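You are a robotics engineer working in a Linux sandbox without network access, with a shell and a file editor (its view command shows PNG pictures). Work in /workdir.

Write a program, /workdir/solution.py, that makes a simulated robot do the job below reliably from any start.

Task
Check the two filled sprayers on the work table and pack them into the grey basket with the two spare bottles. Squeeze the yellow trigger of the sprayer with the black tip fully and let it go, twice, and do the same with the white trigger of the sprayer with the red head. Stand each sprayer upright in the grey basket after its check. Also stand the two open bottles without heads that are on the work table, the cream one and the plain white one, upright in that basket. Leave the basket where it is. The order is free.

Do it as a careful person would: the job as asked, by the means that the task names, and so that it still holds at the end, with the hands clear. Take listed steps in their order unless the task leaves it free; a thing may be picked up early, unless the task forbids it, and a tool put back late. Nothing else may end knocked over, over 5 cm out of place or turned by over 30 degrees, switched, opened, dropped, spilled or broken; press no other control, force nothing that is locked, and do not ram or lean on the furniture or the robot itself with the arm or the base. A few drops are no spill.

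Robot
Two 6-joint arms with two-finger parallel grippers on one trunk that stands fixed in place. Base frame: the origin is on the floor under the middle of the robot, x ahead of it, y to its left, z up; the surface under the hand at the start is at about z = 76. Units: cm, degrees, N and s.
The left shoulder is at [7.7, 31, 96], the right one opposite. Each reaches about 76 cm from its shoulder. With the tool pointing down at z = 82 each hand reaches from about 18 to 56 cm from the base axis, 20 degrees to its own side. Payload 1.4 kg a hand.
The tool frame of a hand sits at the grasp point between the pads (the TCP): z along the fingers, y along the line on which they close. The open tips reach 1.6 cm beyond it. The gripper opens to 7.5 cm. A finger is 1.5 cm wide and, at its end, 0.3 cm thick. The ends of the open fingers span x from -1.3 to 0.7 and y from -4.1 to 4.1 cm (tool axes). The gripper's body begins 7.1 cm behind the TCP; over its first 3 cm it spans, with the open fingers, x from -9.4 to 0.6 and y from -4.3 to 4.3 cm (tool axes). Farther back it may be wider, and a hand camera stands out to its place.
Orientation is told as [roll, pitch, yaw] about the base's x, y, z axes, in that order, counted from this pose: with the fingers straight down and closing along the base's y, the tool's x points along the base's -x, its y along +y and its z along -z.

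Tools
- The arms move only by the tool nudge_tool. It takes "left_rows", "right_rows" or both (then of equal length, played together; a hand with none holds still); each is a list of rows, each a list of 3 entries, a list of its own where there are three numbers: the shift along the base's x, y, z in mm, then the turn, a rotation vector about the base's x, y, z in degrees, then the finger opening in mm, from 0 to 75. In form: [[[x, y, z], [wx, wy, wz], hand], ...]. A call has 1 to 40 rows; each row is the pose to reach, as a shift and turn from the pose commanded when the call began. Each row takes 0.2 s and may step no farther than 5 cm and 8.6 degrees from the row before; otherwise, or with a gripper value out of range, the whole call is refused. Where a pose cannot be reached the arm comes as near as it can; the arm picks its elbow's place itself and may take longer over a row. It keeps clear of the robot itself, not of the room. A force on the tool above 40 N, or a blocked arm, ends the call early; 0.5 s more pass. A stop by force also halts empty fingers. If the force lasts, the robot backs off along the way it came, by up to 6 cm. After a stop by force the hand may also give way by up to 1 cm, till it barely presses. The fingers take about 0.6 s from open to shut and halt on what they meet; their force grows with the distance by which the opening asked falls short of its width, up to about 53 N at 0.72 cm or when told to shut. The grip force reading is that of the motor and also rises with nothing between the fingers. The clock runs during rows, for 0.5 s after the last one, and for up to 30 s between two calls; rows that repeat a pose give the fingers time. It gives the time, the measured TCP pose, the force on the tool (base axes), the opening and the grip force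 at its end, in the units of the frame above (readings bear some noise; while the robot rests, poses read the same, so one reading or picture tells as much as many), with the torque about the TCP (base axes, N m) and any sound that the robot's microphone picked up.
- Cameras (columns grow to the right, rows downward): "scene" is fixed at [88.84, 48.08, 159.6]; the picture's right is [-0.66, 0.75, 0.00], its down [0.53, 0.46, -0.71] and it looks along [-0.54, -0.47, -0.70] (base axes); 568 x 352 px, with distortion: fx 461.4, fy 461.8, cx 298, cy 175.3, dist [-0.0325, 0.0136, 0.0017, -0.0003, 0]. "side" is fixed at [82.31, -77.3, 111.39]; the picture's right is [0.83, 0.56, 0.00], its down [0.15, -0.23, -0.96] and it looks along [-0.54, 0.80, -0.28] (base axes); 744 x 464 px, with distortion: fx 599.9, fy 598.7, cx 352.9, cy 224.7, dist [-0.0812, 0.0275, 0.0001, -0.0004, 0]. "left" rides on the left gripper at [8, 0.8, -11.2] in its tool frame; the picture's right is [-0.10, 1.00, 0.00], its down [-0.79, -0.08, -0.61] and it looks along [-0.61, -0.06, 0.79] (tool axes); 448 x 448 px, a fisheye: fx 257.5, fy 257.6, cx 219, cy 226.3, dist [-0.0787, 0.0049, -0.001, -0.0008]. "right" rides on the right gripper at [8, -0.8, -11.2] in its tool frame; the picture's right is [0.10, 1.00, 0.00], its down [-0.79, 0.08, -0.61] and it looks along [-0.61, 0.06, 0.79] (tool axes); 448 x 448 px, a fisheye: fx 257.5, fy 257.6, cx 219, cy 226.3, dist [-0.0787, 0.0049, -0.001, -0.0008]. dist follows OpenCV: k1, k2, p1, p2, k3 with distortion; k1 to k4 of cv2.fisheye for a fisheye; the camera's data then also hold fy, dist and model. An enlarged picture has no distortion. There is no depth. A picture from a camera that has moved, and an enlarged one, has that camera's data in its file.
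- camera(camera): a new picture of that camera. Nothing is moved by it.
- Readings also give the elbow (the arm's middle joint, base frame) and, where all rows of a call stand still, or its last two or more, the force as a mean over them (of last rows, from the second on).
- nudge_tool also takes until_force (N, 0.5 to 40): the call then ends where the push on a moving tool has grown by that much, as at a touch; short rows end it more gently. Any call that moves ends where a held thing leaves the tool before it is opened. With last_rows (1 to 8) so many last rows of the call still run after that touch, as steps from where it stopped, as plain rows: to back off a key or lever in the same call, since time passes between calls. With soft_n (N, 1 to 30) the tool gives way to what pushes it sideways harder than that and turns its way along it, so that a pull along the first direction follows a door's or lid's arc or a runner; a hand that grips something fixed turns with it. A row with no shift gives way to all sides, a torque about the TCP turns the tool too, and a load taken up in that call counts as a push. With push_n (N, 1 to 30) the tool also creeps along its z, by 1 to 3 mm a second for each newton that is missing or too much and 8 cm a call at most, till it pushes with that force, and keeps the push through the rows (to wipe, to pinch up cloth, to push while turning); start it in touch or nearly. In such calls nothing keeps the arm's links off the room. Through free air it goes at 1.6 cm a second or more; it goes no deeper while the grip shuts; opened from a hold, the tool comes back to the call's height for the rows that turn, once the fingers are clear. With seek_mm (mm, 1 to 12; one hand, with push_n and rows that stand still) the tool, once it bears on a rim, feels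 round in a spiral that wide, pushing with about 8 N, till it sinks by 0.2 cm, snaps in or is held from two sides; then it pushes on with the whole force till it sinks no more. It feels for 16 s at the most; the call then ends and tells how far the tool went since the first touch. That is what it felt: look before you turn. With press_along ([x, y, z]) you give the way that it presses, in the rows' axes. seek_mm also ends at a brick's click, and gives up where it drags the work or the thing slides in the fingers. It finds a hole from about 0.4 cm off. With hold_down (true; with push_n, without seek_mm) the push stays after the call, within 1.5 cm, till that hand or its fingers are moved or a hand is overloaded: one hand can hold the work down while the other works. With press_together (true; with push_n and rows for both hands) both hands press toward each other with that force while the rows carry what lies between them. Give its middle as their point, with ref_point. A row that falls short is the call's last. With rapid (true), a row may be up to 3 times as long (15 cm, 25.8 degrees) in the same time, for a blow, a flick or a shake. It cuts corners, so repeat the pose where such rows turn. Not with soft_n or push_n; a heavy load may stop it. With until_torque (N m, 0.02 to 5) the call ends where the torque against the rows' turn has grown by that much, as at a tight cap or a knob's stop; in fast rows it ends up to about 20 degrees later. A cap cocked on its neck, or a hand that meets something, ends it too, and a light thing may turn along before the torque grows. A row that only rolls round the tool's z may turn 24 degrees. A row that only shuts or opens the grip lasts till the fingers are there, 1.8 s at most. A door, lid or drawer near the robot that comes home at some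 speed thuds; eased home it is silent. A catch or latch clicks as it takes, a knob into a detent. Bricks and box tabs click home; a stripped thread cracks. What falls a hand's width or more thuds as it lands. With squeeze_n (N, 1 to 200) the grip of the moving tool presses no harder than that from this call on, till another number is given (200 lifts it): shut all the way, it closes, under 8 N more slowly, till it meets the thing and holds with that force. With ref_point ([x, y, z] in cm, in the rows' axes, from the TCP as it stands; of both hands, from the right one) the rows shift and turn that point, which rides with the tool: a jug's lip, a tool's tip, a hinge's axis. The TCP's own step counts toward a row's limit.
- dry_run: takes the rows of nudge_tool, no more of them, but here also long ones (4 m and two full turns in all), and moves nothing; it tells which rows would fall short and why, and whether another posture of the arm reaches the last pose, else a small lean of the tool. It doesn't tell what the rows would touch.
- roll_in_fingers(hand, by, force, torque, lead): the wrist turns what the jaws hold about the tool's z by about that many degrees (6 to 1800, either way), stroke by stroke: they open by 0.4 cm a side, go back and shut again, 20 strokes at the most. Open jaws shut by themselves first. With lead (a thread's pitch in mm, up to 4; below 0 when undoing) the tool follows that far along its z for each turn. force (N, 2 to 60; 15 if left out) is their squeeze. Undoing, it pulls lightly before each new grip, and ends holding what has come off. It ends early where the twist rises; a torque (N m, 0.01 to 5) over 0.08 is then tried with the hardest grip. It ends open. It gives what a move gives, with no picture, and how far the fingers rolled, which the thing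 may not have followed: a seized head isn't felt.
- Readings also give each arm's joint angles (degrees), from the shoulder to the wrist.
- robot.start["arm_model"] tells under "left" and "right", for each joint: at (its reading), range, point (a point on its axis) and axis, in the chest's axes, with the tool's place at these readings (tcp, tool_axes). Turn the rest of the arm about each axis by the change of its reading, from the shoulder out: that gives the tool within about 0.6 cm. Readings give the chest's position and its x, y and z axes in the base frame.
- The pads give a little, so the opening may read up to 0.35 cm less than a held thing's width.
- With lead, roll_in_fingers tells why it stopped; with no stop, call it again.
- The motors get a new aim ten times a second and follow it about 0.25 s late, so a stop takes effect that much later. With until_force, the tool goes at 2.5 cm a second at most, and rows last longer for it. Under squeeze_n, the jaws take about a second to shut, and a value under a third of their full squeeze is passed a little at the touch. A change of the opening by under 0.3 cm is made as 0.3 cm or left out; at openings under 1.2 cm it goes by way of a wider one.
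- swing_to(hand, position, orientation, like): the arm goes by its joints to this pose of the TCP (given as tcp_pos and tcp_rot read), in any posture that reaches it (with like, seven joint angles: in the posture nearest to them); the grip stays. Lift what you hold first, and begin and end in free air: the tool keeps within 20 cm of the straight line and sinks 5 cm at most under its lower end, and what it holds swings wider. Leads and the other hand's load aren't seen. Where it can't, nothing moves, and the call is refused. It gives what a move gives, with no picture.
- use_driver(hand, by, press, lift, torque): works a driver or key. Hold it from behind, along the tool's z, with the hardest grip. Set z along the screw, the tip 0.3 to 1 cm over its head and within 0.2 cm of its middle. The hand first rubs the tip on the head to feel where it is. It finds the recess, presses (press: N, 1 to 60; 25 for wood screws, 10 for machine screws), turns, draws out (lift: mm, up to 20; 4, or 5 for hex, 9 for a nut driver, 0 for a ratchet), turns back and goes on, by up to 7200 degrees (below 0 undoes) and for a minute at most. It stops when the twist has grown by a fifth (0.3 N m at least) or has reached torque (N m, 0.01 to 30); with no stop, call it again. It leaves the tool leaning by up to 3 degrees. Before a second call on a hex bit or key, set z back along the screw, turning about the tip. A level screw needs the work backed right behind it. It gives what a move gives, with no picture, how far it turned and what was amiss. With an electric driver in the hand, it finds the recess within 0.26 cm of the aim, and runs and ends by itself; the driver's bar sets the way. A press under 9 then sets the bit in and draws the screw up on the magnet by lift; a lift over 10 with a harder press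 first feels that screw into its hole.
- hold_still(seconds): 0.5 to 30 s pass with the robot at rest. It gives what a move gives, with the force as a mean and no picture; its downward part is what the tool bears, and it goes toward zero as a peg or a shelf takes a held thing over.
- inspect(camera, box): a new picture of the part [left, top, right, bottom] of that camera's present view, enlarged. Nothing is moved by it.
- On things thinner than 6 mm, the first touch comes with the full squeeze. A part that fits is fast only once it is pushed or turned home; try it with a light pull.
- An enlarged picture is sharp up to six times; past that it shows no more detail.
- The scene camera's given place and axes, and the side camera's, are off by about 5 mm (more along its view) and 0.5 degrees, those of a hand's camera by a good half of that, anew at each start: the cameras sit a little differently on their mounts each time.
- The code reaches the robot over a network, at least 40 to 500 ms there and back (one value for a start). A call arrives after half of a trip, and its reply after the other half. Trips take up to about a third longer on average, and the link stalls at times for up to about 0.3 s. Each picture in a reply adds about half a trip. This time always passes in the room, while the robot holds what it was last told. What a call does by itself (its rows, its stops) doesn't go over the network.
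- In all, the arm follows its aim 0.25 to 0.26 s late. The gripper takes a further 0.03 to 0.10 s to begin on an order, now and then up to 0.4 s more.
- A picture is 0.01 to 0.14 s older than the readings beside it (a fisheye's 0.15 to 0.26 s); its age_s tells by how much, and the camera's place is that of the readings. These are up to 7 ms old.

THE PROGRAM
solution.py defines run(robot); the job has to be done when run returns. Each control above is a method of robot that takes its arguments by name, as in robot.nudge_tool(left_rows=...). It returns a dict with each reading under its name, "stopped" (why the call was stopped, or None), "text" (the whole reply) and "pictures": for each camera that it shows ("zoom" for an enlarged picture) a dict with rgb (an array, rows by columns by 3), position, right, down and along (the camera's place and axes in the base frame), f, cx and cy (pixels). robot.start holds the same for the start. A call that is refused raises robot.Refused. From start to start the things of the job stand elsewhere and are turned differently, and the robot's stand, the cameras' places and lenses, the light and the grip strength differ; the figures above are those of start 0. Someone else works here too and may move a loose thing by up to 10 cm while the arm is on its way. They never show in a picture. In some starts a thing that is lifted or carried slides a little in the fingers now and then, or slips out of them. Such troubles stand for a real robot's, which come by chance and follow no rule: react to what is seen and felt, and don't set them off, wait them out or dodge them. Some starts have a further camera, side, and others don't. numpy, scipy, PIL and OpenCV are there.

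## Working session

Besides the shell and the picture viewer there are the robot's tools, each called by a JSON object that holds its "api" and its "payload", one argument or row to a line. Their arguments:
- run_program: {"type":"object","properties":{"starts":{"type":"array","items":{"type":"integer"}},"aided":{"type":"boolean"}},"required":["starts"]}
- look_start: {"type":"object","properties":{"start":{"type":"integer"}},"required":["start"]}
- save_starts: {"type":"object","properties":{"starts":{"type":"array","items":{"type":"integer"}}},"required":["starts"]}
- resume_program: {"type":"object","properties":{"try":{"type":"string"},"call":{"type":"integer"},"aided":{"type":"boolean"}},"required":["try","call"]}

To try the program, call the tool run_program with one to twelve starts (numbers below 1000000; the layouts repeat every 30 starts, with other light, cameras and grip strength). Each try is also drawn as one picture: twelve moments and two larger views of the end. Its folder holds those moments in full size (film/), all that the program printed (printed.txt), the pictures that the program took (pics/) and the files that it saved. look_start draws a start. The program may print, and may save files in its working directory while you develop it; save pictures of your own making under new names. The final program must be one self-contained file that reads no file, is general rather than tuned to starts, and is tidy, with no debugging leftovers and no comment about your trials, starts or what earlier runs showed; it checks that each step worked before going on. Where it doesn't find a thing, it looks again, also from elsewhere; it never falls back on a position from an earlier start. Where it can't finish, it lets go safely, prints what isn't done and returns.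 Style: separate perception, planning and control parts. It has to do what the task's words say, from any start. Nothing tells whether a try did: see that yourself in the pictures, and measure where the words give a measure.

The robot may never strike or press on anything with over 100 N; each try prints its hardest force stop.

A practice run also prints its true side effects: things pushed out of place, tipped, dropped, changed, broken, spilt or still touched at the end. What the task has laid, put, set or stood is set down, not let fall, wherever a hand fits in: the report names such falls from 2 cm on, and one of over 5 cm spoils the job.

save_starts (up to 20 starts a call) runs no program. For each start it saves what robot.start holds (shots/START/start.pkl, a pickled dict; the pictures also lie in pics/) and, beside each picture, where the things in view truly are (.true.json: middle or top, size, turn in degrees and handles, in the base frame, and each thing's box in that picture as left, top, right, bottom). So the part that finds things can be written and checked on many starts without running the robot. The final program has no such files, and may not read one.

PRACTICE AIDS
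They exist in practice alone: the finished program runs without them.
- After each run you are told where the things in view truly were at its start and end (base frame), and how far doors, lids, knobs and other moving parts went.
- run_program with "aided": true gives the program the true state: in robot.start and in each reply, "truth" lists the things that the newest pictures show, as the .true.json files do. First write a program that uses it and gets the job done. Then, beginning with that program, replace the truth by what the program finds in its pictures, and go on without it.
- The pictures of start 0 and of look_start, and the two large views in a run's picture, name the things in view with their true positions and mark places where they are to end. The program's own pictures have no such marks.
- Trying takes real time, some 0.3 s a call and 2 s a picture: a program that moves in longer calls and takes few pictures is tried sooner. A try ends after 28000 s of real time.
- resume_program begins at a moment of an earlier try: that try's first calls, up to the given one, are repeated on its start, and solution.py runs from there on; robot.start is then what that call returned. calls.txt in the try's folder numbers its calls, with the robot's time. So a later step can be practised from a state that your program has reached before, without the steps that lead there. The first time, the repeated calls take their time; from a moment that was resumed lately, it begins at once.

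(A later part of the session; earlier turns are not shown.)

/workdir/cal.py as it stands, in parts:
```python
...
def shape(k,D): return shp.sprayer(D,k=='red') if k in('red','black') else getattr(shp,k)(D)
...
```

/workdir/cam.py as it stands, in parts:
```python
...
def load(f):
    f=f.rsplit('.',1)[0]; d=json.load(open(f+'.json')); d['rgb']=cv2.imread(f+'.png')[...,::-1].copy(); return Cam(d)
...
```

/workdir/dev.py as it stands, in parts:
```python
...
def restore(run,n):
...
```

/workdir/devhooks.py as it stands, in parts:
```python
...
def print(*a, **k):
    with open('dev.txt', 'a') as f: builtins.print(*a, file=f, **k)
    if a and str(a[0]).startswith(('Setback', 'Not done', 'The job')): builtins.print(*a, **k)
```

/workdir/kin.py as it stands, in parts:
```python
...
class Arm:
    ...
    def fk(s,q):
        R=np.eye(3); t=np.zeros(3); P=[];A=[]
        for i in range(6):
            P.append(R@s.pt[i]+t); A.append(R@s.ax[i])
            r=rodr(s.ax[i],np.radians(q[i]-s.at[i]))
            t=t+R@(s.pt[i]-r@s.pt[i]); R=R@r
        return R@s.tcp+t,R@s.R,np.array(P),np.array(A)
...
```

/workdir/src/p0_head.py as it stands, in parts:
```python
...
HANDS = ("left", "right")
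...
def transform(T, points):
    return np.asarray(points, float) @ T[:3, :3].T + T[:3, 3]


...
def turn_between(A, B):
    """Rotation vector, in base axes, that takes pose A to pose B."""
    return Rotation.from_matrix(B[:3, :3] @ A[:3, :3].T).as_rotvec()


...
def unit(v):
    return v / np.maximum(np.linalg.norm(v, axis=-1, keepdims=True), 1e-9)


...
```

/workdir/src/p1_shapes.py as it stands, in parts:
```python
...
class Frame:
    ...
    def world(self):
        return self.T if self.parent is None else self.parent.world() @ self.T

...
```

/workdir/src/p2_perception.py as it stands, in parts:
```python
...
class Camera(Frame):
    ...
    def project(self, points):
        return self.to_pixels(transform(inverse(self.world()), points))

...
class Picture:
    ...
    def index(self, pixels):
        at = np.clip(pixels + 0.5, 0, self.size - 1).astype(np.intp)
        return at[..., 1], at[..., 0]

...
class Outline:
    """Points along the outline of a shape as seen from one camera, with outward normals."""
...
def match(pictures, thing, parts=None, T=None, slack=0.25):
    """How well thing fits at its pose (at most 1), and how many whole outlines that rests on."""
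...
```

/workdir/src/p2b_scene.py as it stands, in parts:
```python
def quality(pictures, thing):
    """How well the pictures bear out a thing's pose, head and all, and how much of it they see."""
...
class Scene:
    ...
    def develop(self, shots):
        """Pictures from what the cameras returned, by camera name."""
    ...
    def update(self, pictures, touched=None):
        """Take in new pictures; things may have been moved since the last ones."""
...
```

```bash
cd /workdir && cat > he2.py <<'E'
from dev import *
import kin
def rows(run,h):
    s=pickle.load(open(f'{run}/start.pkl','rb')); K=kin.Arm(s,h); D=[]; last=None
    for o in pickle.load(open(run+'/he.pkl','rb')):
        if o['h']!=h or (last is not None and np.abs(last-o['q']).max()<8): continue
        last=o['q']; p,R,P,A=K.fk(o['q'])
        cam=p+R@[8,0,-11.2]
        J=np.c_[np.cross(A,p-P)@R,A@R].T   # tool axes
        e=np.r_[o['E'][:3,3],turn_between(np.eye(4),o['E'])]
        m=[(1.0,(P[1]+P[2])/2,2),(1.0,(P[2]+P[3])/2,3),(0.6,P[4],5),(0.8,p-10*R[:,2],6),((0,0.05,0.45)[o['load']],p,6)]
        tau=np.array([sum(w*np.cross(c-P[j],[0,0,-9.8])@A[j]/100 for w,c,k in m if k>j) for j in range(6)])
        D.append((o['n'],J,e,tau,np.radians(o['q'])))
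    return D
W=1/np.r_[0.15,0.15,0.15,np.radians([.4,.4,.4])]
def fit(D,model):
    def X(J,tau,q):
        b=[]
        if 'const' in model: b.append(np.diag(np.r_[[.7]*3,np.radians([3]*3)]))
        if 'small' in model: b.append(np.diag(np.r_[[.15]*3,np.radians([.4]*3)]))
        if 'off' in model: b.append(J*np.radians(2.0))
        if 'tau' in model: b.append(J*tau*np.radians([.1,.1,.15,.5,.5,.5]))
        if 'scale' in model: b.append(J*(q-np.radians([0,0,100,30,90,0]))*0.02)
        return np.hstack(b)
    A=np.vstack([X(J,t,q)*W[:,None] for n,J,e,t,q in D]); y=np.concatenate([e*W for n,J,e,t,q in D])
    sol=lambda A,y: np.linalg.solve(A.T@A+np.eye(A.shape[1]),A.T@y)
    x=sol(A,y); loo=[]
    for k in range(len(D)):
        keep=np.ones(len(y),bool); keep[6*k:6*k+6]=False
        loo.append((y[~keep]-A[~keep]@sol(A[keep],y[keep]))/W)
    return x,np.array(loo)
if __name__=='__main__':
  runs=[r[:-7] for r in sorted(glob.glob('runs/*/he.pkl'))]
  for model in ('const','off','off small','off small tau','off small scale','off small tau scale'):
    R=np.vstack([fit(rows(r,h),model)[1] for r in runs for h in HANDS]); R[:,3:]=np.degrees(R[:,3:])
    print(f'{model:22}',np.sqrt((R**2).mean(0)),np.abs(R).max(0))
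  for r in runs:
    for h in HANDS:
        x,_=fit(rows(r,h),'off small tau'); print(r[5:],h[0],'off',x[6:12]*2,'tau',x[12:]*[.1,.1,.15,.5,.5,.5])
E
python3 he2.py
```

```text
const                  [0.52 0.38 0.29 1.42 1.34 0.83] [2.61 1.87 0.75 5.41 5.28 2.78]
off                    [0.38 0.34 0.44 0.45 0.63 0.31] [1.3  1.3  1.13 1.82 2.49 0.73]
off small              [0.34 0.36 0.4  0.51 0.58 0.34] [1.2  1.32 1.05 2.05 2.26 0.9 ]
off small tau          [0.34 0.36 0.33 0.47 0.64 0.35] [1.66 1.48 0.96 1.97 3.36 0.75]
off small scale        [0.43 0.2  0.28 0.49 0.76 0.39] [1.77 0.6  0.71 1.76 3.71 1.26]
off small tau scale    [0.42 0.2  0.28 0.49 0.76 0.39] [1.73 0.6  0.75 1.76 3.61 1.22]
009_start12 l off [ 0.27  1.52 -0.72  1.81  1.27  0.02] tau [ 0.   -0.08 -0.01  0.23 -0.02  0.  ]
009_start12 r off [-0.18  2.23 -0.72  1.78 -0.99 -1.03] tau [ 0.   -0.14 -0.01  0.19 -0.04  0.  ]
009_start27 l off [ 0.58 -1.35  0.5  -0.35  0.73 -2.45] tau [0.   0.08 0.02 0.03 0.   0.01]
009_start27 r off [ 0.53 -2.24  1.23 -1.77  1.3   2.76] tau [0.   0.13 0.06 0.05 0.07 0.  ]
009_start8 l off [ 1.21  0.37 -0.34  0.39  2.02 -2.38] tau [ 0.   -0.02  0.06  0.21  0.06  0.01]
009_start8 r off [-0.26 -1.87  1.55 -1.69 -0.86 -1.45] tau [ 0.    0.09 -0.   -0.02  0.    0.  ]
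012_start1 l off [-0.85  0.22 -0.6   0.76 -0.25 -0.27] tau [ 0.   -0.01  0.19  0.18  0.32  0.02]
012_start1 r off [-0.55  0.77 -0.7   1.    0.22  0.56] tau [ 0.   -0.02  0.07  0.4   0.15  0.02]
012_start6 l off [ 1.17 -3.1   2.43 -2.87  2.44  2.24] tau [ 0.    0.18 -0.05  0.01 -0.13  0.  ]
012_start6 r off [-1.71  3.49 -1.4   2.46 -2.1  -2.73] tau [ 0.   -0.09 -0.1   1.53  0.29 -0.  ]
```

```bash
cd /workdir && cat > he3.py <<'E'
from he2 import *
W=1/np.r_[0.12,0.12,0.12,np.radians([.35,.35,.35])]
def fit2(D,X):
    A=np.vstack([X(J,t,q)*W[:,None] for n,J,e,t,q in D]); y=np.concatenate([e*W for n,J,e,t,q in D])
    C=A@A.T+np.eye(len(y)); ll=-0.5*y@np.linalg.solve(C,y)-0.5*np.linalg.slogdet(C)[1]
    x=A.T@np.linalg.solve(C,y); return ll,x,((y-A@x).reshape(-1,6)/W)
runs=[r[:-7] for r in sorted(glob.glob('runs/*/he.pkl'))]
DD=[(r,h,rows(r,h)) for r in runs for h in HANDS]
q0=np.radians([0,0,100,30,90,0])
def model(p):
    return lambda J,t,q: np.hstack([np.diag(np.r_[[p[0]]*3,np.radians([p[1]]*3)]),J*np.radians(p[2:8]),J*(q-q0)*p[8:14]*0.01,J*t*np.radians(p[14:20])])
p=np.r_[.15,.4,[2.]*6,[2.]*6,.1,.1,.15,.5,.5,.5]
f=lambda p:sum(fit2(D,model(p))[0] for _,_,D in DD)
best=f(p); print(best)
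for it in range(8):
    for k in range(len(p)):
        for g in (1.5,1/1.5):
            q=p.copy(); q[k]*=g; v=f(q)
            if v>best: best,p=v,q
print(best,p[:2],'off',p[2:8],'scale%',p[8:14],'tau',p[14:])
for r,h,D in DD:
    ll,x,res=fit2(D,model(p)); print(r[5:],h[0],'c',x[:3]*p[0],'off',(x[6:12]*p[2:8]).round(1),'sc',(x[12:18]*p[8:14]).round(1),'tau',(x[18:]*p[14:]).round(2)[1:4],'res',np.abs(res[:,:3]).max().round(2),np.degrees(np.abs(res[:,3:]).max()).round(1))
E
python3 he3.py
```

```text
-645.317197871004
-596.1637587665905 [0.34 0.6 ] off [0.59 1.33 1.33 2.   1.33 2.  ] scale% [2.   1.33 0.4  0.18 0.08 0.59] tau [0.1  0.   0.15 1.12 0.02 0.02]
009_start12 l c [ 0.07 -0.23  0.26] off [ 0.1  1.  -0.7  1.8  1.2 -0.1] sc [ 0.4 -1.   0.   0.   0.  -0.3] tau [-0.   -0.02  0.48] res 0.18 0.4
009_start12 r c [-0.1   0.11  0.63] off [-0.3  1.  -0.6  2.  -0.7 -1.1] sc [ 0.2 -1.6  0.2 -0.   0.  -0.3] tau [-0.   -0.01  0.38] res 0.18 0.5
009_start27 l c [-0.08 -0.08 -0.35] off [ 0.3 -0.8  0.7 -0.4  0.6 -2.4] sc [ 1.4  1.   0.1  0.   0.  -0.1] tau [ 0.    0.02 -0.14] res 0.13 0.3
009_start27 r c [-0.05 -0.04 -0.47] off [ 0.5 -1.4  1.3 -2.   1.3  2.6] sc [ 0.4  1.8  0.   0.  -0.   0.3] tau [0.   0.08 0.01] res 0.21 1.3
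009_start8 l c [0.18 0.03 0.02] off [ 1.1  0.4 -0.4  0.6  1.8 -2.4] sc [-0.5 -0.2  0.3  0.   0.  -0.2] tau [-0.    0.02  0.09] res 0.19 0.6
009_start8 r c [ 0.01  0.05 -0.37] off [-0.3 -1.3  1.5 -2.  -0.9 -1.4] sc [-0.6  1.  -0.2 -0.   0.   0.1] tau [0.   0.04 0.06] res 0.14 0.3
012_start1 l c [ 0.02 -0.3   0.56] off [ 0.  -0.2 -0.6  0.9  1.1 -0. ] sc [-2.2  0.2  0.1 -0.1 -0.  -0.2] tau [0.   0.23 0.18] res 0.37 1.0
012_start1 r c [0.19 0.13 0.36] off [ 0.2  0.4 -0.7  0.8  0.8  0.7] sc [-1.9 -0.5 -0.  -0.1 -0.   0.1] tau [-0.    0.09  0.5 ] res 0.28 0.8
012_start6 l c [ 0.01  0.08 -0.59] off [ 0.9 -2.1  2.6 -3.5  2.2  2.1] sc [ 1.2  2.4 -0.1  0.1 -0.  -0.5] tau [ 0.   -0.02  0.38] res 0.45 0.9
012_start6 r c [0.02 0.13 0.43] off [-0.6  2.9 -1.7  1.7 -1.  -2.2] sc [-3.3 -2.4 -0.9 -0.  -0.  -0.8] tau [-0.   -0.13  3.3 ] res 0.55 1.8
```

```bash
cd /workdir && cat > he3.py <<'E'
from dev import *
import kin
def rows(run,h):
    s=pickle.load(open(f'{run}/start.pkl','rb')); K=kin.Arm(s,h); D=[]; last=None
    for o in pickle.load(open(run+'/he.pkl','rb')):
        if o['h']!=h or (last is not None and np.abs(last-o['q']).max()<8): continue
        last=o['q']; p,R,P,A=K.fk(o['q'])
        J=np.c_[np.cross(A,p-P)@R,A@R].T
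        e=np.r_[o['E'][:3,3],turn_between(np.eye(4),o['E'])]
        m=[(1.0,(P[1]+P[2])/2,2),(1.0,(P[2]+P[3])/2,3),(0.6,P[4],5),(0.8,p-10*R[:,2],6),((0,0.05,0.45)[o['load']],p,6)]
        tau=np.array([sum(w*np.cross(c-P[j],[0,0,-9.8])@A[j]/100 for w,c,k in m if k>j) for j in range(6)])
        q=np.radians(o['q']); I=np.eye(3); Z=np.zeros((3,3))
        lk=np.array([unit(P[2]-P[1]),unit(P[3]-P[2]),unit(P[4]-P[3])])
        F=dict(ct=np.r_[I,Z],cr=np.r_[Z,I]*np.radians(1),bt=np.r_[R.T,Z],br=np.c_[np.cross(I,p-P[0])@R,R].T*np.radians(1),lk=np.r_[(lk@R).T,Z])
        for j in range(6):
            c=J[:,j:j+1]*np.radians(1)
            F[f'o{j+1}']=c; F[f's{j+1}']=c*(q[j]-np.radians([0,0,100,30,90,0])[j]); F[f't{j+1}']=c*np.tanh(tau[j]/0.2); F[f'f{j+1}']=c*tau[j]
        cam=np.eye(6); cam[:3,3:]=-np.cross(I,[-8,0,11.2]).T*-1
        D.append((F,e))
    return D
def ll(D,p,out=False):
    # noise: at the camera, position and rotation independent
    M=np.eye(6); M[:3,3:]=np.cross(np.eye(3),[8,0,-11.2]).T
    W=M/np.r_[[p['nt']]*3,np.radians([p['nr']]*3)][:,None]
    A=np.vstack([W@np.hstack([F[k]*p[k] for k in F]) for F,e in D]); y=np.concatenate([W@e for F,e in D])
    C=A@A.T+np.eye(len(y))
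    if out:
        x=A.T@np.linalg.solve(C,y); i=0; o={}
        for k,v in D[0][0].items(): o[k]=x[i:i+v.shape[1]]*p[k]; i+=v.shape[1]
        return o
    return -0.5*y@np.linalg.solve(C,y)-0.5*np.linalg.slogdet(C)[1]+len(D)*np.linalg.slogdet(W)[1]
runs=[r[:-7] for r in sorted(glob.glob('runs/*/he.pkl'))]
DD=[(r,h,rows(r,h)) for r in runs for h in HANDS]
p={k:0.3 for k in DD[0][2][0][0]}; p.update(nt=.12,nr=.35); p.update({f'o{j}':1.5 for j in range(1,7)})
f=lambda p:sum(ll(D,p) for _,_,D in DD)
best=f(p); print(best)
for g0 in (2,2,2,1.5,1.5,1.2):
    for k in p:
        for g in (g0,1/g0):
            q=dict(p); q[k]*=g; v=f(q)
            if v>best: best,p=v,q
print(best,{k:round(v,2) for k,v in p.items() if v>0.04})
for r,h,D in DD:
    o=ll(D,p,True); print(r[5:],h[0],'off',np.concatenate([o[f'o{j}'] for j in range(1,7)]).round(1),'bt',o['bt'].round(1),'ct',o['ct'].round(1),'br',o['br'].round(1),'lk',o['lk'].round(1))
E
python3 he3.py
```

```text
970.0884735571526
1048.7532965527932 {'ct': 0.09, 'cr': 0.19, 'bt': 0.6, 'br': 0.36, 'o1': 0.16, 's1': 0.2, 't1': 0.3, 'f1': 0.3, 'o2': 0.31, 's2': 0.27, 'o3': 0.3, 't3': 0.2, 'f3': 0.11, 'o4': 2.4, 'f4': 0.25, 'o5': 1.5, 's5': 0.45, 't5': 0.5, 'o6': 1.88, 's6': 0.07, 'nt': 0.12, 'nr': 0.35}
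009_start12 l off [-0.   0.1 -0.   2.1  1.5 -0.3] bt [ 0.5 -0.5 -0.2] ct [ 0. -0.  0.] br [-0.2  0.   0. ] lk [-0.  0. -0.]
009_start12 r off [-0.  -0.   0.1  2.3 -1.2 -1. ] bt [ 1.  -0.  -0.3] ct [0. 0. 0.] br [-0.2 -0.1 -0.2] lk [-0.  0.  0.]
009_start27 l off [ 0.  -0.2  0.  -0.6  0.6 -2.8] bt [-0.4 -0.2  0.1] ct [-0.  0. -0.] br [-0.1 -0.3 -0.1] lk [ 0.  0. -0.]
009_start27 r off [ 0.1 -0.1  0.  -1.9  1.   2.9] bt [-0.6 -0.2  0.1] ct [ 0.   0.1 -0.1] br [-0.1 -0.5  0.4] lk [ 0. -0. -0.]
009_start8 l off [ 0.1 -0.2  0.   0.7  2.  -3.1] bt [ 0.3 -0.5 -0.1] ct [ 0.1  0.  -0.1] br [-0.1 -0.2 -0.3] lk [ 0.  0. -0.]
009_start8 r off [-0.  -0.2  0.1 -1.8 -0.8 -1.3] bt [-0.6 -0.1 -0. ] ct [ 0. -0. -0.] br [-0.1 -0.3 -0.1] lk [ 0. -0. -0.]
012_start1 l off [ 0.  -0.4  0.3  2.2  0.3 -0. ] bt [ 1.1 -0.1 -0.2] ct [ 0.1  0.  -0.1] br [-0.1 -0.4 -0.2] lk [-0.  0.  0.]
012_start1 r off [ 0.1 -0.1 -0.   2.   0.7  1.1] bt [ 0.9 -0.1 -0.3] ct [ 0.  0. -0.] br [ 0.2 -0.3  0.4] lk [-0.  0. -0.]
012_start6 l off [ 0.1 -0.1  0.1 -3.2  2.4  1.7] bt [-1.1 -0.3  0.3] ct [ 0.1 -0.  -0.1] br [-0.1 -0.5 -0.3] lk [ 0. -0. -0.]
012_start6 r off [-0.1  0.3  0.2  4.1 -1.5 -1.8] bt [ 2.  -0.2 -0.2] ct [ 0.  0. -0.] br [-0.2 -0.7 -0.3] lk [ 0.  0. -0.]
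```

```bash
cd /workdir && cat > t9.py <<'E'
from dev import *
sc,L=restore('runs/012_start1',24); T=[t.T for t in sc.things]
sc,L=restore('runs/012_start1',23); pics=sc.develop(L['shots']); sc.update(pics); p=pics[0]; s=sc.sprayers[1]
print(quality(pics,s),match(pics,s),p.camera.wood)
for k,part in enumerate(s.parts):
    o=Outline([part],s.world(),p.camera,0.3); c=p.camera.project(transform(s.world(),part.points.mean(0)[None])); at=p.index(c)
    print(k,part.tone,np.round(match(pics,s,[part],slack=0.3),2),p.rgb[at][0],p.tones[(slice(None),)+at][:,0])
E
python3 t9.py | tail -17
```

```text
 0.56/0.3 0.00/0.0 0.29/0.7   detect sprayer with the black tip [37.  31.7 76. ] 0.28 0.73
 0.23/0.4   detect first open bottle [53.4  3.4 76. ] 0.19 0.42
 0.00/0.0
(np.float64(0.2921471432963414), np.float64(0.7358490566037735)) (np.float64(0.46842886933258604), np.float64(0.7484276729559748)) [0.24 0.67]
0 0 [0.76 0.64] [109 108 102] [1. 1. 0. 0. 0.]
1 0 [0.58 1.  ] [110 104  94] [1. 1. 0. 0. 0.]
2 3 [0.29 1.  ] [39 30  2] [0.   0.   0.   0.83 0.91]
3 4 [0.84 0.4 ] [4 4 2] [0. 1. 0. 0. 1.]
4 1 [-0.12  1.  ] [18 15 11] [0.03 0.95 0.   0.   0.97]
5 1 [0.59 1.  ] [34 30 24] [0.6  0.98 0.   0.   0.38]
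6 1 [0.32 0.86] [41 41 42] [0.96 1.   0.   0.   0.04]
7 1 [0.57 1.  ] [33 32 32] [0.86 1.   0.   0.   0.14]
8 1 [0.02 0.89] [48 35 21] [0.16 0.19 0.01 0.   0.17]
9 1 [0. 0.] [16 13 10] [0.02 0.98 0.   0.   0.98]
10 3 [-0.43  1.  ] [16 13  0] [0.   0.   0.   0.17 1.  ]
11 3 [0.14 1.  ] [26 20  2] [0.   0.   0.   0.38 0.98]
12 3 [0.76 1.  ] [49 37  1] [0.   0.   0.   0.97 0.79]
```

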